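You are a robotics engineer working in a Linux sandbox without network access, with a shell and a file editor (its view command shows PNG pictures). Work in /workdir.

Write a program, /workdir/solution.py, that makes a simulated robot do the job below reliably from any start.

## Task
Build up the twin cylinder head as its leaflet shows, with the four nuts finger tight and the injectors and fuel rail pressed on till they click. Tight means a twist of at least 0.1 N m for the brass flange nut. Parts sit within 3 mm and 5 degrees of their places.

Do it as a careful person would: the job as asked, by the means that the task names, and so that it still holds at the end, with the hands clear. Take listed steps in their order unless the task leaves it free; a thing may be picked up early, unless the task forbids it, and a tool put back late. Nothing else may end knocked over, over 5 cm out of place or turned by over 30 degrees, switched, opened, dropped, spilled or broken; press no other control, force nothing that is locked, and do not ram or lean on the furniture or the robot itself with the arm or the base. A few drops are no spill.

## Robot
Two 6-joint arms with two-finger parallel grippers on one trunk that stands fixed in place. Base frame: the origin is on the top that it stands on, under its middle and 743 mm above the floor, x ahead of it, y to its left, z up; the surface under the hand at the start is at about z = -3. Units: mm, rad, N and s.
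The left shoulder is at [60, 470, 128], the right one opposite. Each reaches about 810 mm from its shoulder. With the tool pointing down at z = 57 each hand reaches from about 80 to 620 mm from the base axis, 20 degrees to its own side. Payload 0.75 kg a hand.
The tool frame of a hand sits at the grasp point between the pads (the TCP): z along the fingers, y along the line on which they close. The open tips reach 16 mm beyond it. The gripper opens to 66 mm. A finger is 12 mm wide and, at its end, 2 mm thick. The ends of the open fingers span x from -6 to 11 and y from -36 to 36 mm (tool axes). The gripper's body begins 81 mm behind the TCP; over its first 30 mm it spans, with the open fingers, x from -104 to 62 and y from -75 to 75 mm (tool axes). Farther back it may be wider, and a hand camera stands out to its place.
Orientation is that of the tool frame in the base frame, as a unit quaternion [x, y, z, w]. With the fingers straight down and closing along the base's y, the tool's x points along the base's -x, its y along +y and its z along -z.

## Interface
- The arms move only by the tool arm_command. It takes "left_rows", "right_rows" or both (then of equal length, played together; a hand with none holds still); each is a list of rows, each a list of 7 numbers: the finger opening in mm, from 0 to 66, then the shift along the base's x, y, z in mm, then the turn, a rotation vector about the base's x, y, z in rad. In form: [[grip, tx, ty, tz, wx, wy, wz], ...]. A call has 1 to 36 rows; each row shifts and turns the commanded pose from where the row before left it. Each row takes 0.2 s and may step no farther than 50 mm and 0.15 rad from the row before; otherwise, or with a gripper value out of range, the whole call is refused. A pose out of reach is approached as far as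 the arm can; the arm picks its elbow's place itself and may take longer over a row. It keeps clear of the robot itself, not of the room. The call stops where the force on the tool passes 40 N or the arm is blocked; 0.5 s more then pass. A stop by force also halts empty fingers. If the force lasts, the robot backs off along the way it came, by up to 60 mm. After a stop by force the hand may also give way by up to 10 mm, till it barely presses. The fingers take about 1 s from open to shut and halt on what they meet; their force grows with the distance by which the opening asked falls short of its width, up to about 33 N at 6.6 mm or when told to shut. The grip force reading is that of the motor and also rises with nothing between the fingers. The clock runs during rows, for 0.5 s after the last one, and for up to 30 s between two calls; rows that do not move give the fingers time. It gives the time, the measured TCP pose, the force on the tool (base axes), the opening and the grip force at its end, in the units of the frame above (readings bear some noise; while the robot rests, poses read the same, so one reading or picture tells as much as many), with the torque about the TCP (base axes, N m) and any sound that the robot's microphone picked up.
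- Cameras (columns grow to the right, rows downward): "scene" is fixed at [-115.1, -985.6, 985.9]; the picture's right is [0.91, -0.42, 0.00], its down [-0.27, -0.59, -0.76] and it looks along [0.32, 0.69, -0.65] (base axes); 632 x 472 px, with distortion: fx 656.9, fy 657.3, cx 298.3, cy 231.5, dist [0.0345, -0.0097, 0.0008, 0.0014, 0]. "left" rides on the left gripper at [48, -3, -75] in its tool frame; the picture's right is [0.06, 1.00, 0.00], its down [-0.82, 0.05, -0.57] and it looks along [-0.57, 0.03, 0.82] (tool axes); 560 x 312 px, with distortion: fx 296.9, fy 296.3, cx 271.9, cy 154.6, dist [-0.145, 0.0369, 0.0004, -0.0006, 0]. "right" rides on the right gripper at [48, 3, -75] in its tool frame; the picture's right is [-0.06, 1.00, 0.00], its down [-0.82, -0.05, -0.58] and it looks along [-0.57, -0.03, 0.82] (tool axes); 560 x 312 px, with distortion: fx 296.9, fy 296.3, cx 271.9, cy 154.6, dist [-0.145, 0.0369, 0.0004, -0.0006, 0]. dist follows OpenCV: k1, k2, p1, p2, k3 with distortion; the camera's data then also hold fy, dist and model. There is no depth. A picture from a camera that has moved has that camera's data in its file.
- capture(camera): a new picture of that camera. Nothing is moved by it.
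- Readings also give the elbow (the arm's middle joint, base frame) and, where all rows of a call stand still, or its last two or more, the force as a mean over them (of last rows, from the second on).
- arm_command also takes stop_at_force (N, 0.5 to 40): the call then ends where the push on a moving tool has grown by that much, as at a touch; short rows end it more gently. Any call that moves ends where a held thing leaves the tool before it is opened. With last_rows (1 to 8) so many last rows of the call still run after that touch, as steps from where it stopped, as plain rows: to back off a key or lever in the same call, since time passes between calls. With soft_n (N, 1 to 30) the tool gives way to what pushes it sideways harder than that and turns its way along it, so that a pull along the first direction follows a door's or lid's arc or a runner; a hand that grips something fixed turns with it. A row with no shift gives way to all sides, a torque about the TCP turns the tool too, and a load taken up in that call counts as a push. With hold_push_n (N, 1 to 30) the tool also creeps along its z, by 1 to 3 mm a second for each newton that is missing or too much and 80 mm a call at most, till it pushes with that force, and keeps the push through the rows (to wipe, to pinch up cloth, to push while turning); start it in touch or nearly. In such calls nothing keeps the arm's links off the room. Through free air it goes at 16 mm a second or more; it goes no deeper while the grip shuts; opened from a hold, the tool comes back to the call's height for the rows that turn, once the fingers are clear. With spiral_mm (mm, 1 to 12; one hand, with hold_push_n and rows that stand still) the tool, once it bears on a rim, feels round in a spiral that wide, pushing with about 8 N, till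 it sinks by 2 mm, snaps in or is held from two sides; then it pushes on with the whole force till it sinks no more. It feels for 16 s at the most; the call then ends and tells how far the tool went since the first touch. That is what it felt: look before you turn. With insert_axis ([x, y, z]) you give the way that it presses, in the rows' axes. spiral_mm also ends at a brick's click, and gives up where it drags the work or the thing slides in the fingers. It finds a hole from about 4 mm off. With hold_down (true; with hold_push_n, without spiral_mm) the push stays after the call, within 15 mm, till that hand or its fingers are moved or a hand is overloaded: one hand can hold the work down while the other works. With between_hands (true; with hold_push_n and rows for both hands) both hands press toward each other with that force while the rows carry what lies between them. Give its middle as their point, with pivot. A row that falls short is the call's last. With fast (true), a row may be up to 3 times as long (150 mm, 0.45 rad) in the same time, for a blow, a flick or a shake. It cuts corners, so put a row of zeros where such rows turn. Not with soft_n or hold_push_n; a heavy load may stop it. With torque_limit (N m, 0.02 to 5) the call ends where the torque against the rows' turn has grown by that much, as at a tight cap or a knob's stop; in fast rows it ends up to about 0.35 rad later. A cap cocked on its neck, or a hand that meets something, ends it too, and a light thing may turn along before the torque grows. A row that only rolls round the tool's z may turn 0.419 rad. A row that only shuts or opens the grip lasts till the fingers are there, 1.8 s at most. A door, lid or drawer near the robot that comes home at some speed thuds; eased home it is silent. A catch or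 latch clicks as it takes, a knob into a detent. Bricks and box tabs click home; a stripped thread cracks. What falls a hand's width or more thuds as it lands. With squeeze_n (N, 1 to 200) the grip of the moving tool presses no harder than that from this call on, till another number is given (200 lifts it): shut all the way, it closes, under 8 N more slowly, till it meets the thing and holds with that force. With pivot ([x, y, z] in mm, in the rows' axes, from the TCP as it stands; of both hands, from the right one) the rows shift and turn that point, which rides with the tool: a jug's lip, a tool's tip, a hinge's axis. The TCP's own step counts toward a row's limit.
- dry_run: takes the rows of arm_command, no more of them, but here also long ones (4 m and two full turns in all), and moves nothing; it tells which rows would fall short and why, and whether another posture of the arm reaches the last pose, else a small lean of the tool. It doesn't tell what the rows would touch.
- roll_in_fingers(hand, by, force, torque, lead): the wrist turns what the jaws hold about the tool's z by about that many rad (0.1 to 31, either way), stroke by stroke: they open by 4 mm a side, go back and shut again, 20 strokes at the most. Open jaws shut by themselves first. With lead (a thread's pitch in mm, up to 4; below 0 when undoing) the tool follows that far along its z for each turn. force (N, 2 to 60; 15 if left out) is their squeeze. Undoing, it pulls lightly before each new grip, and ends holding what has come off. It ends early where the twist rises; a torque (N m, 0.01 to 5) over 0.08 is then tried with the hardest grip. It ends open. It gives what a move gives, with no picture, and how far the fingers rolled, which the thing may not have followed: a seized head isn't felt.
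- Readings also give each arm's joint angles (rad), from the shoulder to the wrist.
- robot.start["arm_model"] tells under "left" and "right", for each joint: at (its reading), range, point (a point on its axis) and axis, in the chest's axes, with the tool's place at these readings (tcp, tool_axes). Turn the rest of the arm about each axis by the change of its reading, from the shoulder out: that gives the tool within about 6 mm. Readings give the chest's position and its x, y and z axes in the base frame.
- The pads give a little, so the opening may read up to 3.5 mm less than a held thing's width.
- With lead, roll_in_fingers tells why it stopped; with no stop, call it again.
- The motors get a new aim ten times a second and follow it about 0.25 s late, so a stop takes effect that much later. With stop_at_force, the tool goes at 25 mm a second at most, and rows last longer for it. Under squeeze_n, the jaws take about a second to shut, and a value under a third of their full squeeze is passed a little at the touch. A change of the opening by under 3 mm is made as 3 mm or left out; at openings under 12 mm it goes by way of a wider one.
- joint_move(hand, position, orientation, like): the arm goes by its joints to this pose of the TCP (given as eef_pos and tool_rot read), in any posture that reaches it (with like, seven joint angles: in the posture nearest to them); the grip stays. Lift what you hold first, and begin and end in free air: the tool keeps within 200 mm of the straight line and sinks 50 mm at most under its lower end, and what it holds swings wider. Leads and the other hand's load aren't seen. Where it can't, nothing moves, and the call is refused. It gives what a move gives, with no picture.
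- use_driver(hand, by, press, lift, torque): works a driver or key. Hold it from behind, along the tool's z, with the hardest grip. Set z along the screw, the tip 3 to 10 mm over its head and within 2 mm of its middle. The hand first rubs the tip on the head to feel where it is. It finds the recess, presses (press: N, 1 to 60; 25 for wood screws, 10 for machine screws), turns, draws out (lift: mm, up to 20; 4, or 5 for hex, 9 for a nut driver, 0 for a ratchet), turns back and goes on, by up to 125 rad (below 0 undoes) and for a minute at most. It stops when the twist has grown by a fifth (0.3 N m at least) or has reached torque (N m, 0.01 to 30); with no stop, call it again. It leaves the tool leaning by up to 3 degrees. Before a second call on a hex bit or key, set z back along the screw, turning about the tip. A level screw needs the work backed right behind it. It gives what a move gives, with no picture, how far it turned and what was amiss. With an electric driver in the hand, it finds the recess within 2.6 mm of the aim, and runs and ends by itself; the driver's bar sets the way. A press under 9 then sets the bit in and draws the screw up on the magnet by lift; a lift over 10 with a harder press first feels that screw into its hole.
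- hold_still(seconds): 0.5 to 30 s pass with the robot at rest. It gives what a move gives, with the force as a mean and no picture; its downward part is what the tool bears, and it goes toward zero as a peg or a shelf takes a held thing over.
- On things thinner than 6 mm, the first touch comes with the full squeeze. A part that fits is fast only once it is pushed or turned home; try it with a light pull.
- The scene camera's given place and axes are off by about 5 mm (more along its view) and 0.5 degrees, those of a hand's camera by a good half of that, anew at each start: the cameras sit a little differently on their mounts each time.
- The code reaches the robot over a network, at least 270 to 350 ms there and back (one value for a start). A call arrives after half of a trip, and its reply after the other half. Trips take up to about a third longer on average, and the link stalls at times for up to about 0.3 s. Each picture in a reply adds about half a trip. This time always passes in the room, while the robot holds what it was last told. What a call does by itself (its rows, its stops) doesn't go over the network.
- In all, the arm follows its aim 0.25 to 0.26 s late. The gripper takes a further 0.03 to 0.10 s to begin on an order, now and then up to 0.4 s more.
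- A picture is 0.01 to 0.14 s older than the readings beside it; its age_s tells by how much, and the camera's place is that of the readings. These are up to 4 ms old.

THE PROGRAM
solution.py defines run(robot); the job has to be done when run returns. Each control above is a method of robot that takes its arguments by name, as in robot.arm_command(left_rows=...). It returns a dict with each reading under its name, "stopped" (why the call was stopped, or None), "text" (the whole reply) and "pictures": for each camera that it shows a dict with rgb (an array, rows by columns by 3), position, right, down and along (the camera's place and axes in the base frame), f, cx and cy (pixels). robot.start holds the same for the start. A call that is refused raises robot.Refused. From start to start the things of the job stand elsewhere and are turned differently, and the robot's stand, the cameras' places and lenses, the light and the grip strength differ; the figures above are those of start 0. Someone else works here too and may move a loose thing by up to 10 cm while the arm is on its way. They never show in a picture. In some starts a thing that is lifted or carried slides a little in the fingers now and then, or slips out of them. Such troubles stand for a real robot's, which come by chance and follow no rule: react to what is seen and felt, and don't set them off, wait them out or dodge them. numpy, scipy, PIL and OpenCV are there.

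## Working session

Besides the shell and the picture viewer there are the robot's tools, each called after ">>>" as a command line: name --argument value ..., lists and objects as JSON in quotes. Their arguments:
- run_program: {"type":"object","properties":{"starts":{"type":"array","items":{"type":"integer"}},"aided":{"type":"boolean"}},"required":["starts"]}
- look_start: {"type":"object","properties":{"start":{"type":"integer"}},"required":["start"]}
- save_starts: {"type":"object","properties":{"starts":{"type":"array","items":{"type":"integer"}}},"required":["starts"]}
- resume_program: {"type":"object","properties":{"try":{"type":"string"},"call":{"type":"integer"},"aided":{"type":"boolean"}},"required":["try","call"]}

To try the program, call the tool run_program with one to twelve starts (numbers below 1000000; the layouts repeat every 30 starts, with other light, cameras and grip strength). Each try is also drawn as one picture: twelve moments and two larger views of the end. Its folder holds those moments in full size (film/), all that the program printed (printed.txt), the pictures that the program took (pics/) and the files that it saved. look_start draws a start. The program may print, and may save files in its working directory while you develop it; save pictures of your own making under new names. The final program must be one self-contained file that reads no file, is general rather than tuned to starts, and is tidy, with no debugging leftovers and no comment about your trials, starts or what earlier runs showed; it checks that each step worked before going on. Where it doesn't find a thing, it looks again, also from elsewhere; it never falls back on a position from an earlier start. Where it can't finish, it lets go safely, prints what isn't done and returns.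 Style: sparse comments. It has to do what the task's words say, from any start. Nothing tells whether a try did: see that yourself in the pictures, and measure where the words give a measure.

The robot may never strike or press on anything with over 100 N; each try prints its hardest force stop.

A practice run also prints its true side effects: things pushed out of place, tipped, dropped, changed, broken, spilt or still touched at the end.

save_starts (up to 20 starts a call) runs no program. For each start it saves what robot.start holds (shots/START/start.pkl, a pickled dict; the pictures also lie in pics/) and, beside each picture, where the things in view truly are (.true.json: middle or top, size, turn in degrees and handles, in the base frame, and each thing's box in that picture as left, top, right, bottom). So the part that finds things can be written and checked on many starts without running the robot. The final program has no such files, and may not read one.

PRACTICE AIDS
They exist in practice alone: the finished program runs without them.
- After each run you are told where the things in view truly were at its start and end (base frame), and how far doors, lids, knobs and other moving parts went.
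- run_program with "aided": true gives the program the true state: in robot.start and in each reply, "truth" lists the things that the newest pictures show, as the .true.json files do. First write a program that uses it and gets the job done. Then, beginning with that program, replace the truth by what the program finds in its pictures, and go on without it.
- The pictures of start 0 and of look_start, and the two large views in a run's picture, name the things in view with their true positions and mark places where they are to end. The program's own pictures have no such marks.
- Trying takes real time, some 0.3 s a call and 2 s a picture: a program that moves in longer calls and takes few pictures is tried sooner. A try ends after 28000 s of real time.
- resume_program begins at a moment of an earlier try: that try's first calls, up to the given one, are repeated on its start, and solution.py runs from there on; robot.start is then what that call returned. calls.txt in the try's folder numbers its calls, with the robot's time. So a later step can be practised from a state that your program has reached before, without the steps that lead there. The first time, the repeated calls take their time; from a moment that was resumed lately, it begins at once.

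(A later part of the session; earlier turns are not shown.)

```bash
cd /workdir && sed -n 1,420p src/h_job.py
```

```text
# ---------------------------------------------------------------- the job

# Heading, reach and lean of the looks over the bench; roll, lean and sway of the looks at the head.
LOOKOUTS = [(1.2, 560, .55), (0.8, 570, .6), (0.35, 570, .6), (-0.1, 560, .55), (-0.3, 400, .55), (0.25, 400, .55),
            (0.8, 400, .55), (1.33, 400, .55), (1.45, 290, .4), (0.65, 290, .4), (-0.15, 290, .4)]
HEAD_VIEWS = [(2.5, .6, 0), (1.4, .3, -.3), (1.4, .7, .3), (0, .5, 0), (0, -.1, .3), (0, .1, -.3), (-1.4, .2, .2),
              (-1.4, .7, -.2)]
NUDGES = np.vstack([np.zeros((2, 3)), ring(1.3, 4)])
STROKE, PITCH, FINGER_TIGHT = 5 * np.pi / 3, 1.25, 0.2
CLICK_FORCES = (10, 15, 19, 23, 26, 29, 32)


class Job:
    def __init__(self, robot):
        self.robot = robot
        self.arms = [Arm(robot, hand) for hand in SIDE]
        self.arm = self.arms[1]  # the one at work; the other is parked
        self.head = Head()
        self.kinds, self.parts, self.phantoms = [], [], []
        self.survey = self.room = None
        self.failures = []  # the moves that went wrong at the present seat
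        self.held = self.sag = None  # in the tool's frame: the part in hand, and where down was when it was taken

    # -------- getting about

    def park(self):
        self.travel(self.arm.posture(self.arm.around(0.2, 280, 330), 0, 0.2), OPEN)

    def use(self, arm):
        if arm is not self.arm:
            self.park()
            self.arm = arm

    def travel(self, goal, grip=None, part=None):
        """Swing to a pose by the shortest way that keeps clear of things."""
        arm, kin = self.arm, self.arm.kin
        q = kin.solve(goal)
        path = arm.swing([q])
        if self.room:
            load = finger_points(max(arm.gap, grip or 0))
            if part:
                load = np.vstack([load, apply(self.held, part.kind.shape.corners[::3])])
            ways = [arm.swing([kin.raised(arm.q, height, reach), kin.raised(q, height, reach), q], 0.7 if part else 1)
                    for height, reach in itertools.product((0, 130, 180, 230, 300), (600, 420))]
            poses = [np.array([kin.read_pose(q + kin.error[kin.joint_rows]) for q in [arm.q] + way]) for way in ways]
            path = ways[np.argmin([len(way) + self.room.way_cost(way, load) for way in poses])]
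        arm.follow(path, grip)

    # -------- finding things

    def view_head(self):
        arm, pictures = self.arm, []
        for roll, lean, sway in HEAD_VIEWS:
            for extra in np.arange(0, 0.8, 0.1):
                posture = arm.posture(self.head.at(-10)[:3, 3], roll, lean + extra, sway)
                views = [arm.view(posture, distance, 0.42) for distance in range(170, 400, 10)]
                view = next((view for view in views if view[2, 3] > 190), None)
                if view is not None and arm.kin.strain(view) < np.inf and abs(arm.kin.solve(view)[5] - roll) < 1.5:
                    self.travel(view)
                    pictures.append(arm.look())
                    if self.head.observe(pictures[-1], search=True):
                        self.head.adjust()
                    break
        return pictures

    def explore(self):
        """Look over the bench with both hands, calibrate the arms on the head and find the parts."""
        head, seen = self.head, []
        for arm, lookouts in zip(self.arms, (LOOKOUTS, LOOKOUTS[::-1])):
            self.use(arm)
            pictures = [Picture(self.robot.start["pictures"][arm.hand], arm.kin)]
            for heading, reach, lean in lookouts:
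                self.travel(arm.posture(arm.around(heading, reach, 330), 2.85, lean))
                pictures.append(arm.look())
            spots = grid(np.arange(100, 520, 15), np.arange(-500, 320, 15), [0])
            arm.kin.mat = np.median(np.vstack([sample(p.smooth, p.project(spots))[p.sees(spots)] for p in pictures]), 0)
            head.tips[arm.kin] = pictures[0], finger_tips(pictures)
            for heading, reach, roll in itertools.product((0.9, 1.2), (520, 430), (2.0, 0.0)):
                if any([head.observe(picture, search=True) for picture in pictures]):
                    break
                self.travel(arm.posture(arm.around(heading, reach, 290), roll, 0.45))
                pictures.append(arm.look())
            if head.state is None:
                raise Setback("the cylinder head wasn't found")
            head.adjust(4)
            self.travel(arm.posture(arm.around(1.0, 400, 330), 2.85, 0.3))
            pictures += self.view_head()
            self.travel(arm.posture(arm.around(1.0, 400, 330), -1, 0.3))
            seen += pictures
            head.recheck(seen)
        self.survey = Survey(head, seen)
        self.kinds = [kind(head.size) for kind in (Tappet, Camshaft, Cap, Nut, Injector, Rail)]
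        for kind in self.kinds:
            self.adopt(kind, self.survey.find(kind, kind.rests[:kind.usual_rests]), kind.enough)
        self.map_room()

    def map_room(self):
        self.room = Room(self.survey, self.parts, [arm.kin.shoulder for arm in self.arms])

    def missing(self, kind):
        return len(kind.seats) - sum(part.kind is kind for part in self.parts)

    def adopt(self, kind, found, enough):
        """Take the best finds that aren't known parts for the missing ones."""
        def belief(find):
            middle = apply(find[1], kind.shape.middle)
            taken = self.room.taken(apply(find[1], kind.shape.faces[:, :3])) if self.room else 0
            return find[0] * (1 - 0.6 * taken) * 0.75 ** sum(norm(middle - phantom) < 12 for phantom in self.phantoms)

        for find in sorted(found, key=belief, reverse=True):
            new = Part(kind, find[1])
            if self.missing(kind) and belief(find) > enough and all(norm(new.middle - p.middle) > 15 for p in self.parts):
                self.parts.append(new)

    def seek(self, kind, near):
        """Look for missing parts from where the spot is best seen, then from everywhere else."""
        spots = np.r_[near[:2], self.head.bench] + np.vstack([ring(radius, 8) for radius in (20, 60, 100)])
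        lookouts, wanted = [p for p in self.survey.pictures if p.tool[2, 3] > 250], np.ones(len(spots))
        pictures = []
        self.room.update(self.parts)
        for count, enough in (3, kind.enough), (5, kind.enough), (len(lookouts) - 8, 0.5 * kind.enough):
            batch = []
            for _ in range(count):
                batch.append(max(lookouts, key=lambda p: wanted @ p.sees(spots)))
                lookouts.remove(batch[-1])
                wanted *= 1 - 0.6 * batch[-1].sees(spots)
            for arm in sorted(self.arms, key=lambda arm: arm is not self.arm):
                for lookout in (p for p in self.survey.pictures if p in batch and p.kin is arm.kin):
                    self.use(arm)
                    self.travel(lookout.tool, OPEN)
                    pictures.append(arm.look())
            earlier = self.survey if norm(near[:2] - self.head.pose[:2, 3]) < 170 or len(pictures) > 8 else None
            self.adopt(kind, Survey(self.head, pictures).find(kind, kind.rests[:kind.plain_rests], earlier), enough)
            if not self.missing(kind):
                return

    def lose(self, part):
        self.parts.remove(part)
        raise Setback("it wasn't where it should be")

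    def spot(self, part, reach):
        """Measure a lying part from where the hand is."""
        kind, middle = part.kind, shift(*part.middle)
        round_ = kind.symmetry > 6 and abs(part.pose[2, 2]) > 0.9
        yaws = [0] if round_ else np.array(both(0, 3, 6) if reach > 8 else both(0, 1.5)) / kind.shape.radius
        poses = [middle @ turn(2, yaw) @ inv(middle) @ part.pose for yaw in yaws]
        pictures = [self.arm.look()]
        score, pose = locate(kind, pictures, poses, reach)
        if score < kind.enough * (0.75 if reach > 8 else 0.4):
            self.phantoms.append(part.middle)
            self.lose(part)
        part.pose = kind.polish(pictures, kind.orient(pictures, pose))

    # -------- picking up and putting down

    def feel(self, part):
        """See how the part sits in the fingers by now."""
        if self.arm.gap < 6:
            raise Slip("it slipped out of the fingers")
        picture = self.arm.look()
        part.pose = locate_held(part.kind.shape, picture, picture.tool @ self.held, self.sag)
        self.held = inv(picture.tool) @ part.pose

    def check_hold(self, part, grip, overlap):
        self.feel(part)
        slide = between(np.eye(4), self.held @ grip.pose)
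        if slide[2] > overlap or norm(slide[:3]) > 12 or norm(slide[3:]) > 0.4:
            raise Setback("it slid too far in the fingers")

    def grasp(self, part, tool, grip):
        arm, kind = self.arm, part.kind
        arm.set_grip(0)
        # The fingers bring it into line between them; along them it stays as it lay.
        offset = (inv(arm.pose) @ tool)[:3, 3] * [1, 0, 1]
        picture = arm.look()
        pose = locate_gripped(kind.shape, picture, picture.tool @ shift(*offset) @ inv(grip.pose))
        square = -4 < arm.gap - grip.width < 2.5 and likeness(kind.shape, [picture], pose) > 0.12
        if not square or (grip.shallow and offset[2] > 2):
            arm.set_grip(grip.width + 2 * PLAY)
            raise Setback("the fingers didn't close on it squarely")
        part.pose = kind.polish([picture], pose)
        self.held, self.sag = inv(picture.tool) @ part.pose, -picture.tool[2, :3]
        arm.bear(kind.weight)

    def pick(self, part, move):
        """Take the part up; False if it lies so much otherwise than thought that the move needs planning again."""
        arm, planned = self.arm, move.source @ move.grip.pose @ shift(y=move.approach.aside)
        hand = inv(part.pose) @ planned
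        self.travel(planned @ shift(z=-HOVER), move.grip.width + 30)
        self.spot(part, 16)
        if not alike(planned, part.pose @ hand, 5, 0.15):
            return False
        arm.glide(part.pose @ hand @ shift(z=-NEAR), grip=move.grip.width + 2 * move.approach.play)
        self.spot(part, 4)
        if not alike(planned, part.pose @ hand, 12, 0.5):
            return False
        tool = part.pose @ hand
        arm.settle(tool @ shift(z=-NEAR), 1.5, 3)
        ready = tool @ shift(z=-2.5 * move.grip.shallow)
        for short in 1.5, 0, -1:
            arm.glide(ready @ shift(z=-short), 8, free=False)
            if norm(between(arm.pose, ready)[:3]) < 5:
                break
        else:
            raise Setback("the fingers didn't get round it")
        arm.settle(ready, 0.8, 1 + move.grip.shallow)
        if move.grip.shallow:
            arm.glide(tool @ shift(z=0.7), 2, free=False)
        self.grasp(part, tool, move.grip)
        lifted = shift(z=30) @ arm.pose
        for _ in range(4):
            arm.glide(lifted, 8)
            if arm.pose[2, 3] > lifted[2, 3] - 8:
                return True
        raise Setback("it couldn't be lifted")

    def bring(self, part, move, target, rise):
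        """Carry the part to over a target and see that it still sits well in the fingers."""
        part.clicks = sum(arm.clicks for arm in self.arms)
        if part.kind.weight:
            self.check_hold(part, move.grip, 2.5 if move.grip.shallow else 12)
        self.travel(shift(z=rise + 25) @ target @ inv(self.held), part=part)
        self.check_hold(part, move.grip, 12)

    def sink(self, part, target, rise):
        """Work the part down from rise over a target, a little at a time; False where it stays caught."""
        def offset():
            return apply(arm.pose @ self.held - target, part.kind.shape.middle)

        arm, height, stalls, caught = self.arm, rise + 1, 0, False
        while stalls < 2:
            base = target @ inv(self.held) if height > rise - 4 else shift(z=-height) @ arm.pose
            wanted = max(height - (4 if caught else 7), -1 - 2 * stalls)
            arm.glide(shift(z=wanted) @ base, 3, free=False)
            caught = offset()[2] > max(wanted + 2.5, 3)
            if caught and offset()[2] > part.kind.stir_above:
                arm.stir(*np.multiply(part.kind.stir, 1 + 0.4 * stalls))
            if offset()[2] < 3:
                self.feel(part)
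            last, height = height, offset()[2]
            if norm(offset()[:2]) > 5:
                return False
            if height < 3:
                return True
            stalls += height > last - 1.5
        if isinstance(part.kind, Rail):
            # Its cups bind on the injectors unless it is free to find its own way.
            arm.set_grip(arm.gap + 5)
            arm.glide(target @ inv(self.held), 3, free=False)
            if offset()[2] < 4.5:
                return True
            arm.set_grip(0)
        return False

    def lower(self, part, move):
        """Set the part into its place on the head; where it catches, try again a little beside."""
        arm, rise = self.arm, part.kind.entry - part.kind.release
        self.bring(part, move, move.target, rise)
        for nudge in [NUDGES[0], *np.roll(NUDGES[1:], -len(self.failures), 0)][:part.kind.tries]:
            goal = shift(*nudge) @ move.target @ inv(self.held)
            arm.glide(shift(z=rise + 5) @ goal, 10)
            arm.settle(shift(z=rise + 4) @ goal, 0.5, 2)
            if self.sink(part, shift(*nudge) @ move.target, rise):
                part.pose = move.target
                return
            arm.glide(shift(z=rise + 6) @ goal, 6, free=False)
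            self.feel(part)
        raise Setback("it wouldn't go into its place")

    def let_go(self, play):
        arm = self.arm
        self.held = None
        if arm.payload:
            arm.bear(0)
            arm.relax()
        arm.set_grip(arm.gap + 2 * play + 1.5)
        arm.glide(arm.pose @ shift(z=-NEAR), 8)
        away = [shift(z=up) @ arm.pose @ shift(z=NEAR - HOVER + up) for up in (0, 15, HOVER - NEAR)]
        arm.glide(next((pose for pose in away if arm.kin.strain(pose) < np.inf), away[0]), grip=arm.grip + 16)

    def put_down(self, part, target):
        self.arm.glide(shift(z=4) @ target @ inv(self.held), 10)
        self.arm.glide(target @ inv(self.held), 2, free=False)
        part.pose = target
        self.let_go(part.kind.play)

    def hover(self, tools, grip):
        """Go to over whichever of these tool poses an arm reaches best, and return that one."""
        tools = np.array(tools)
        costs = np.array([arm.kin.strain(tools) + (arm is not self.arm) for arm in self.arms])
        a, t = np.unravel_index(costs.argmin(), costs.shape)
        self.use(self.arms[a])
        self.travel(tools[t] @ shift(z=-40), grip)
        return tools[t]

    def look_round(self, part):
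        """Pictures of a part from where the hand is, and from well aside of that."""
        arm, first = self.arm, self.arm.look()
        top = np.r_[part.middle[:2], apply(part.pose, part.kind.shape.corners)[:, 2].max()]
        views = np.array([arm.posture(top, roll, lean) @ shift(z=-back)
                          for roll, lean, back in grid(both(0, 0.9, 1.8, 2.7), (0, 0.25, 0.5), (HOVER, 70, 85))])
        sights = scatter(views, arm.kin.mount[None, :3, 3])[:, 0] - top
        self.room.update(self.parts)
        costs = 10 * unit(sights) @ unit(first.eye - top) + norm(sights) / 20 + arm.kin.strain(views)
        self.travel(views[np.argmin(costs + self.room.air_costs(views, finger_points(arm.gap)))])
        return [first, arm.look()]

    def inspect(self, part, seat, leniency=1):
        """See that a part which was let go over its seat sits in it."""
        kind, middle = part.kind, shift(*part.kind.shape.middle)
        twin = min(seat @ kind.twins, key=lambda twin: norm(between(twin, part.pose)[3:]))
        score, part.pose = locate_seated(kind, self.look_round(part), twin)
        miss, part.seat = between(twin @ middle, part.pose @ middle), None
        if score < kind.enough_seated:
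            self.lose(part)
        if norm(miss[:3]) > 4.5 or norm(miss[3:5 if kind.symmetry > 2 else 6]) > kind.askew * leniency:
            raise Setback("it doesn't sit right")
        part.seat = seat

    # -------- clicking home

    def clicked(self, part):
        return sum(arm.clicks for arm in self.arms) > part.clicks

    def press_till_click(self, part):
        for force in CLICK_FORCES:
            if self.clicked(part) or self.arm.press(-force * EZ):
                break
        self.arm.relax()

    def fingertips_on(self, kind, seat):
        """Poses of the shut hand on the top of a seated part."""
        top = seat @ shift(z=kind.shape.corners[:, 2].max() + kind.release)
        return [top @ turn(2, yaw) @ DOWN @ shift(-TIP_X, 0, -TIP_Z) for yaw in both(QUARTER)]

    def click_home(self, part):
        for _ in range(2):
            if self.clicked(part):
                return
            tool = self.hover(self.fingertips_on(part.kind, part.seat), 0)
            arm = self.arm
            arm.glide(shift(z=7) @ tool)
            arm.settle(shift(z=6) @ tool, 1, 2)
            arm.glide(shift(z=-3) @ tool, 3, free=False)
            self.press_till_click(part)
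            arm.glide(arm.pose @ shift(z=-NEAR), 8, free=False)
            arm.glide(arm.pose @ shift(z=NEAR - HOVER), grip=45)
            self.inspect(part, part.seat)
        if not self.clicked(part):
            part.seat = None
            raise Setback("it didn't click")

    # -------- nuts

    def over_stud(self, seat, arm):
        """Poses of a nut on the tip of its stud with the wrist wound back, upright or leaned a little for reach."""
        point = seat[:3, 3] + self.head.size * Nut.entry * EZ
        return [arm.posture(point, -arm.kin.side * STROKE / 2, lean) @ DOWN for lean in (0, 0.025, 0.05, 0.075)]

    def stud_top(self, kind, seat):
        tops = np.array(self.over_stud(seat, self.arm))
        return tops[np.argmin(self.arm.kin.strain(shift(z=6) @ tops @ kind.grips[0].pose) + np.arange(len(tops)))]

    def start_nut(self, part, move, seat):
        """Set the nut on its stud and turn it till a light pull shows that the thread has taken."""
        arm, top = self.arm, self.stud_top(part.kind, seat)
        self.bring(part, move, top @ DOWN @ shift(*-self.held[:3, 3]) @ self.held, 0)
        for nudge in NUDGES:
            goal = top @ DOWN
            goal[:3, 3] += nudge - goal[:3, :3] @ self.held[:3, 3]
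            arm.glide(shift(z=5) @ goal, 10)
            arm.settle(shift(z=4) @ goal, 0.5, 2)
            arm.glide(shift(z=-2) @ goal, 2, free=False)
            if not arm.twist(STROKE, 1.0, torque_limit=FINGER_TIGHT):
                low = arm.pose[2, 3]
                for _ in range(2):
                    arm.press(5 * EZ)
                if arm.pose[2, 3] < low + 2:
                    arm.relax()
                    part.seat, self.held = seat, None
                    return
                arm.glide(shift(z=8) @ arm.pose)
            arm.twist(arm.kin.side * (arm.kin.solve(goal)[5] - arm.aim[5]))
            self.feel(part)
        raise Setback("the thread didn't take")

    def sight_nut(self, part):
        """See how far down its stud the nut is, and how it is turned."""
        kind = part.kind
        poses = [part.seat @ shift(z=z) @ turn(2, yaw)
                 for z in np.arange(0, kind.entry + 1, 2) for yaw in np.arange(6) * np.pi / 18]
        score, part.pose = locate(kind, [self.arm.look()], poses, 1.5, (0.6, 0.6, 1.5, 0.01, 0.01, 0.1))
        if score < kind.enough:
            self.lose(part)

    def run_down(self, part):
        """Turn a started nut, stroke by stroke, till it is finger tight twice over."""
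        arm, grip, top, tight = self.arm, part.kind.grips[0], self.stud_top(part.kind, part.seat), 0
        for _ in range(16):
            arm.set_grip(grip.width + 2 * PLAY)
            if tight:
                arm.glide(shift(z=14) @ arm.pose)
            arm.twist(-STROKE / 2 - arm.kin.side * arm.q[5])
            self.sight_nut(part)
            yaw = (between(top, part.pose)[5] + 0.8) % (np.pi / 3) - 0.8
            # Spinning needs the nut on the wrist's axis; tightening needs it in the middle of the pads.
            tool = top @ turn(2, yaw)
            tool[:3, 3] = part.pose[:3, 3]
            tool = tool @ grip.pose @ shift(-TIP_X * tight)
            if arm.pose[2, 3] > tool[2, 3] + 8:
                arm.glide(shift(z=11) @ tool)
                arm.glide(shift(z=1) @ tool, 6, free=False)
            arm.settle(tool, 0.8, 1.0)
            arm.set_grip(0)
            try:
                angle = 1.5 if tight else STROKE / 2 - arm.kin.side * arm.q[5]
                feed = PITCH * self.head.size * angle / (2 * np.pi)
                stopped = arm.twist(angle, feed, 0.1 if tight else 0.41, torque_limit=FINGER_TIGHT) or ""
                tight = tight + 1 if "torque" in stopped else int(bool(stopped))
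            except Slip:
```

```bash
cd /workdir && sed -n 420,562p src/h_job.py; cat src/g_room.py
```

```text
            except Slip:
                tight = 1
            if tight == 2 and part.pose[2, 3] < part.seat[2, 3] + 3:
                return self.let_go(part.kind.play)
            tight = min(tight, 1)
        if part.pose[2, 3] > top[2, 3] - 2:
            part.seat = None
        raise Setback("it didn't come tight")

    # -------- step by step

    def choose(self, kind, seat):
        """The loose part that is best brought to a seat, and its next move."""
        goals, perches = [shift(z=kind.release) @ seat], []
        if isinstance(kind, Nut):
            goals = [top for arm in self.arms for top in self.over_stud(seat, arm)]
        if isinstance(kind, Injector):
            perches = [goals[0] @ turn(2, yaw) for yaw in np.arange(1, 24) * np.pi / 12]
        options = []
        for part in self.parts:
            if part.kind is kind and part.seat is None:
                self.room.update([other for other in self.parts if other is not part])
                move = self.room.plan(self.arms, part, goals, perches, self.failures)
                at_seat = norm(part.middle - apply(seat, kind.shape.middle)) < 30
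                options.append((move.cost + (move.arm is not self.arm) - 1000 * at_seat, len(options), part, move))
        if not options or min(options)[0] == np.inf:
            raise Setback("it is out of reach" if options else "it wasn't found")
        return min(options)[2:]

    def carry(self, part, move, seat):
        """Make one move with a part: to its seat, or to where it can be gripped anew."""
        self.room.update(self.parts)
        self.use(move.arm)
        if not self.pick(part, move):
            return
        self.room.update([other for other in self.parts if other is not part])
        if norm(move.target[:2, 3] - seat[:2, 3]) > 1:
            self.bring(part, move, move.target, 0)
            self.put_down(part, move.target)
        elif isinstance(part.kind, Nut):
            self.start_nut(part, move, seat)
        else:
            self.lower(part, move)
            if isinstance(part.kind, Injector) and move.seats:
                self.press_till_click(part)
            if isinstance(part.kind, Camshaft):
                self.arm.press(-8 * EZ)  # let go on a bearing's flank, it would roll
            self.let_go(part.kind.play)
            if move.seats:
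                self.inspect(part, seat, 1 + len(self.failures) // 3)

    def fasten(self, part):
        self.room.update(self.parts)
        if isinstance(part.kind, Nut):
            self.run_down(part)
        if isinstance(part.kind, (Injector, Rail)):
            self.click_home(part)
        part.done = True

    def recover(self, part, move, seat, slipped):
        """Put back what is still in hand, get clear, and see whether what fell has gone into its seat."""
        arm = self.arm
        arm.relax()
        if self.held is None:
            return self.let_go(part.kind.play)
        if not slipped:
            arm.glide(shift(z=25) @ arm.pose, 8, free=False)
            self.travel(shift(z=30) @ move.source @ inv(self.held), part=part)
            return self.put_down(part, move.source)
        part.pose = arm.pose @ self.held
        self.let_go(part.kind.play)
        if norm(part.pose[:2, 3] - seat[:2, 3]) < 15:
            self.hover(self.fingertips_on(part.kind, seat), 45)
            part.seat = seat
            if not isinstance(part.kind, Nut):
                self.inspect(part, seat)
        elif norm(part.pose[:3, 3] - move.source[:3, 3]) < 50:
            part.pose = move.source
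        else:
            self.parts.remove(part)

    def install(self, kind, seat):
        """Fill one seat, starting over after a setback."""
        near, troubles, self.failures = seat[:3, 3], ["it kept moving"], []
        for _ in range(30):
            part, move = next((part for part in self.parts if np.array_equal(part.seat, seat)), None), None
            try:
                if not part:
                    if self.missing(kind):
                        self.seek(kind, near)
                    part, move = self.choose(kind, seat)
                    self.carry(part, move, seat)
                if part.seat is not None:
                    return self.fasten(part)
            except Setback as setback:
                near, slipped = self.arm.pose[:3, 3], isinstance(setback, Slip)
                troubles.append(setback)
                if move and not slipped:
                    self.failures.append(move)
                for _ in range(3 if part else 0):
                    try:
                        self.recover(part, move, seat, slipped)
                    except Setback as further:
                        slipped = isinstance(further, Slip)
                    if self.held is None:
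                        break
                if len(troubles) > 8 or self.held is not None:
                    break
        raise Setback(f"{kind.name}: {troubles[-1]}")

    def build(self):
        self.explore()
        for kind in self.kinds:
            # The seats farthest from where the parts lie come first, so that no hand reaches over a fitted one.
            side = sum(part.middle[1] for part in self.parts if part.kind is kind)
            for seat in sorted(kind.seats, key=lambda seat: side * seat[1, 3]):
                self.install(kind, self.head.pose @ seat)

    def retire(self):
        """Set down whatever is still in hand, and get out of the way."""
        arm, height = self.arm, np.inf
        if self.held is not None:
            arm.relax()
            while arm.pose[2, 3] < height - 4:
                height = arm.pose[2, 3]
                arm.glide(shift(z=-10) @ arm.pose, 3, free=False)
            self.let_go(PLAY)
        self.park()

    def undone(self):
        counts = [(kind, sum(part.kind is kind and part.done for part in self.parts)) for kind in self.kinds]
        return [f"{len(kind.seats) - done} x {kind.name}" for kind, done in counts if done < len(kind.seats)]


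def run(robot):
    job = Job(robot)
    try:
        job.build()
        print("The cylinder head is built up.")
    except Exception as trouble:
        print(f"Stopped ({trouble}). Not fitted: {', '.join(job.undone()) or 'all parts'}.")
    with contextlib.suppress(Setback, robot.Refused):
        job.retire()
# ---------------------------------------------------------------- keeping clear, and planning moves

HOVER, NEAR, PLAY = 55.0, 22.0, 6.0
BLOCKED, RESTAGING = 60.0, 7.0
BODY = np.vstack([grid(both(8, 25), np.linspace(-75, 75, 10), [-81, -110]), grid([44, 62], both(10), [-72, -95]),
                  grid(np.linspace(-92, -41, 4), both(9, 26), [-88]), grid([-118], both(9, 26), [-112, -131, -150]),
                  grid(np.linspace(-104, -41, 5), both(26), [-108, -129, -150]),
                  grid(np.linspace(-40, 30, 5), both(38), [-135, -160]), grid([30], both(0, 19), [-135, -160]),
                  ring(42, 12, -185), ring(42, 12, -225)])
Move = collections.namedtuple("Move", "cost arm grip approach source target seats")
Approach = collections.namedtuple("Approach", "play aside cost")
# Where room is short, the fingers open less, and one of them may pass close by the part.
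APPROACHES = [Approach(PLAY, 0, 0), Approach(3, 0, 8), Approach(4, 3.4, 10), Approach(4, -3.4, 10)]


def finger_points(gap):
    corners = finger_sections(gap)[:4]
    corners = np.concatenate([np.linspace(*corners[:2], 5), np.linspace(*corners[1:3], 3)[1:], corners[3:]])
    points = np.concatenate([corners, (corners[:, :2] + corners[:, 2:]) / 2], 1).reshape(-1, 3)
    return np.vstack([points, points * [1, -1, 1]])


def scatter(poses, points):
    return points @ poses[:, :3, :3].transpose(0, 2, 1) + poses[:, None, :3, 3]


class Part:
    def __init__(self, kind, pose):
        self.kind, self.pose = kind, pose
        self.seat, self.done = None, False  # the seat that it is in, and whether it is fast there
        self.clicks = 0  # how many had been heard before it was set in

    @property
    def middle(self):
        return apply(self.pose, self.kind.shape.middle)


class Room:
    """Height maps: of what is surely there, and of what may be there as no picture shows the mat behind it."""

    def __init__(self, survey, parts, shoulders):
        self.bench, self.bare = survey.head.bench, survey.bare
        self.carved = self.carve(survey.pictures)
        self.fixed = np.full(self.bare.shape, self.bench, np.float32)
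        stamp(self.fixed, survey.casting, survey.head.pose)
        stamp(self.fixed, cradle_shape(survey.head.size), survey.cradle)
        stand = Stand(survey.head.size)
        for score, pose in survey.find(stand, stand.rests):
            if score > stand.enough:
                stamp(self.fixed, stand.shape, pose)
        for radius, height in (47, 60), (22, 600):
            self.fixed[norm(ROOM_XY) < radius] = height
        for shoulder in shoulders:
            self.fixed[(np.abs(ROOM_XY - shoulder[:2] + [20, 0]) < [130, 110]).all(2)] = self.bench + 2
            for radius, height in (95, 25), (72, 85), (55, 400):
                self.fixed[norm(ROOM_XY - shoulder[:2]) < radius] = height
        self.bulky = self.bench
        self.update(parts)
        self.carved[(grow(self.sure, 10) > self.bench + 1) & (self.carved < 70)] = self.bench
        self.carved[grow(self.fixed, 14) > self.bench + 1] = self.bench
        self.bulky = grow(-grow(-self.carved, 30), 24) - 45
        self.update(parts)

    def carve(self, pictures):
        spots = ROOM_XY[::2, ::2].reshape(-1, 2)
        heights = np.where(self.bare[::2, ::2].ravel(), 0, 300).astype(np.float32)
        for level, picture in itertools.product((12, 25, 40, 60, 85, 115, 150, 200, 250), pictures):
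            unsure = np.flatnonzero(heights > level)
            above = picture.eye[2] - self.bench
            if above > level + 20:
                behind = picture.eye[:2] + (spots[unsure] - picture.eye[:2]) * above / (above - level)
                mat = sample(picture.tones[MAT], picture.project(np.c_[behind, np.full(len(behind), self.bench)]))
                heights[unsure[(mat > 250) & (self.bare[cells(behind)] > 0)]] = level
        heights = heights.reshape(self.bare[::2, ::2].shape).repeat(2, 0).repeat(2, 1)
        # Tall things are stands that lean back from their front foot.
        x = ROOM_XY[..., 0]
        behind_foot = x - np.maximum.accumulate(np.where(self.bare, x, -np.inf), 0)
        return (self.bench + np.minimum(heights, np.maximum(45, 3 * behind_foot))).astype(np.float32)

    def update(self, parts):
        self.sure = self.fixed.copy()
        for part in parts:
            stamp(self.sure, part.kind.shape, part.pose)
        maybe = np.maximum(self.sure, self.carved)
        firm = np.maximum(self.sure, self.bulky)
        self.maybe, self.near = maybe, grow(maybe, 14)
        self.finger_limits = [(firm + 0.5, BLOCKED), (grow(firm, 2), 5), (grow(firm, 4), 2), (grow(maybe, 2), 1),
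                              (grow(maybe, 8), 0.5)]
        self.body_limits = [(grow(firm, 6) + 3, BLOCKED), (maybe, 10), (self.near + 8, 3), (grow(maybe, 30) + 16, 0.7)]

    def taken(self, points):
        """The share of these points that lie where something else is known to be."""
        return np.mean(self.maybe[cells(points)] > points[:, 2].min() + 3)

    @staticmethod
    def crowding(poses, points, limits):
        """A cost for each pose that grows as these points come near anything."""
        points = scatter(poses.astype(np.float32), points.astype(np.float32))
        at, z = np.ravel_multi_index(cells(points), limits[0][0].shape), points[..., 2].copy()
        return sum(cost * (z < heights.take(at)).sum(1) ** 0.25 for heights, cost in limits)

    def air_costs(self, poses, load):
        """The same for poses in the air, with the fingers and what they hold kept as clear as the hand's body."""
        return self.crowding(poses, BODY, self.body_limits) + self.crowding(poses, load, self.body_limits)

    def way_cost(self, poses, load):
        return np.mean([self.air_costs(part, load).sum() for part in np.linspace(poses[:-1], poses[1:], 4)[1:]])

    def stages(self, kind, near):
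        """Poses at which a part can be put down for a while: close to it, between the arms and before each."""
        spots = grid(np.arange(100, 500, 25), np.arange(-400, 401, 25))
        taken = (grow(1 - self.bare, 14) > 0) | (self.near > self.bench + 1)
        outline = kind.shape.faces[::len(kind.shape.faces) // 60 + 1, :3]
        stages = []
        for rest in kind.rests[:kind.bench_rests]:
            span = 2 * np.pi / (kind.symmetry if abs(rest[2, 2]) > 0.9 else 1)
            for yaw in np.arange(0, span - 0.01, np.pi / 6):
                poses = np.tile(shift(z=self.bench) @ turn(2, yaw) @ rest, (len(spots), 1, 1))
                poses[:, :2, 3] += spots
                poses = poses[~taken[cells(scatter(poses, outline))].any(1)]
                for anchor in [near[:2], *grid([110, 160], both(0, 50, 100)), *grid([230, 330, 430], both(220, 330))]:
                    stages += list(poses[np.argsort(norm(poses[:, :2, 3] - anchor))[:1]])
        return stages

    def grasp_costs(self, arms, kind, poses, rise, play=PLAY, aside=0.0):
        """The costs of setting a part down at each pose and of taking it up there, by arm, grip, pose and twin."""
        costs = np.full((2, len(arms), len(kind.grips), len(poses) * len(kind.twins)), np.inf)
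        turned = (np.array(poses)[:, None] @ kind.twins).reshape(-1, 4, 4)
        for g, grip in enumerate(kind.grips):
            tools = turned @ grip.pose
            some = np.flatnonzero(tools[:, 2, 3] - 85 * tools[:, 2, 2] > self.bench + 30)
            some = some[tools[some, 2, 2] < 0.2]
            if not len(some):
                continue
            tools = tools[some]
            withdrawn = tools.copy()
            withdrawn[:, :2, 3] -= NEAR * tools[:, :2, 2]
            passed = np.concatenate([tools, shift(z=rise) @ tools, withdrawn])
            strains = np.array([arm.kin.strain(passed).reshape(3, -1).max(0) for arm in arms])
            reached = strains.min(0) < np.inf
            if not reached.any():
                continue
            some, tools = some[reached], tools[reached]
            backed, fingers = tools @ shift(z=-HOVER), finger_points(min(grip.width + 2 * play, OPEN)) + aside * EY
            cost = (grip.cost + 2.5 * np.arccos(np.clip(-tools[:, 2, 2], -1, 1))
                    + self.crowding(tools, fingers, self.finger_limits)
                    + np.maximum(*(self.crowding(T, BODY, self.body_limits) for T in (tools, backed))))
            for a, (arm, strain) in enumerate(zip(arms, strains[:, reached])):
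                costs[:, a, g, some] = cost + strain + np.outer((8, 40), arm.kin.overload(tools, kind.weight))
        return costs.reshape(2, len(arms), len(kind.grips), len(poses), -1)

    def plan(self, arms, part, goals, perches, failures):
        """The first move of the best way to bring a part to one of the goals, regripping it where needed."""
        kind = part.kind
        approaches = np.array([self.grasp_costs(arms, kind, [part.pose], 30, play, aside)[1, :, :, 0] + cost
                               for play, aside, cost in APPROACHES[:2 if kind.weight else None]])
        picks = approaches.min(0)
        tools = np.array([part.pose @ kind.twins @ grip.pose for grip in kind.grips])
        for move in failures:
            unlike = (((tools - move.source @ move.grip.pose) / [0.6, 0.6, 0.6, 40]) ** 2).sum((2, 3))
            picks[arms.index(move.arm)] += 4 * np.exp(-unlike)
            picks[:, [grip.width == move.grip.width for grip in kind.grips]] += 2.5
        places = self.grasp_costs(arms, kind, goals, kind.entry - kind.release + 6, kind.play)[0]
        places[:, [not grip.seats for grip in kind.grips]] = np.inf
        targets, ahead = list(goals), np.zeros(len(goals))
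        # A tappet that has cocked in its bore is first stood on the bench, which squares it.
        cocked = isinstance(kind, Tappet) and part.pose[2, 3] > self.bench + 40
        if cocked or (picks.min(2) + places.min((2, 3))).min() > picks.min() + places.min() + RESTAGING:
            stages = self.stages(kind, part.middle) + perches
            drops, takes = self.grasp_costs(arms, kind, stages, 30)
            places = np.concatenate([places, drops], 2)
            detour = RESTAGING + np.array([norm(stage[:3, 3] - part.middle) for stage in stages]) / 500
            targets, ahead = targets + stages, np.r_[ahead, np.full(len(stages), np.inf)]
            for _ in range(4):
                ahead[len(goals):] = (takes.min(3) + (places.min(3) + ahead).min(2, keepdims=True)).min((0, 1)) + detour
        ahead[:len(goals)] += BLOCKED * cocked
        total = picks.min(2)[..., None] + places.min(3) + ahead
        a, g, t = np.unravel_index(total.argmin(), total.shape)
        twin = picks[a, g].argmin()
        return Move(total.min(), arms[a], kind.grips[g], APPROACHES[approaches[:, a, g, twin].argmin()],
                    part.pose @ kind.twins[twin], targets[t] @ kind.twins[places[a, g, t].argmin()], t < len(goals))
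```

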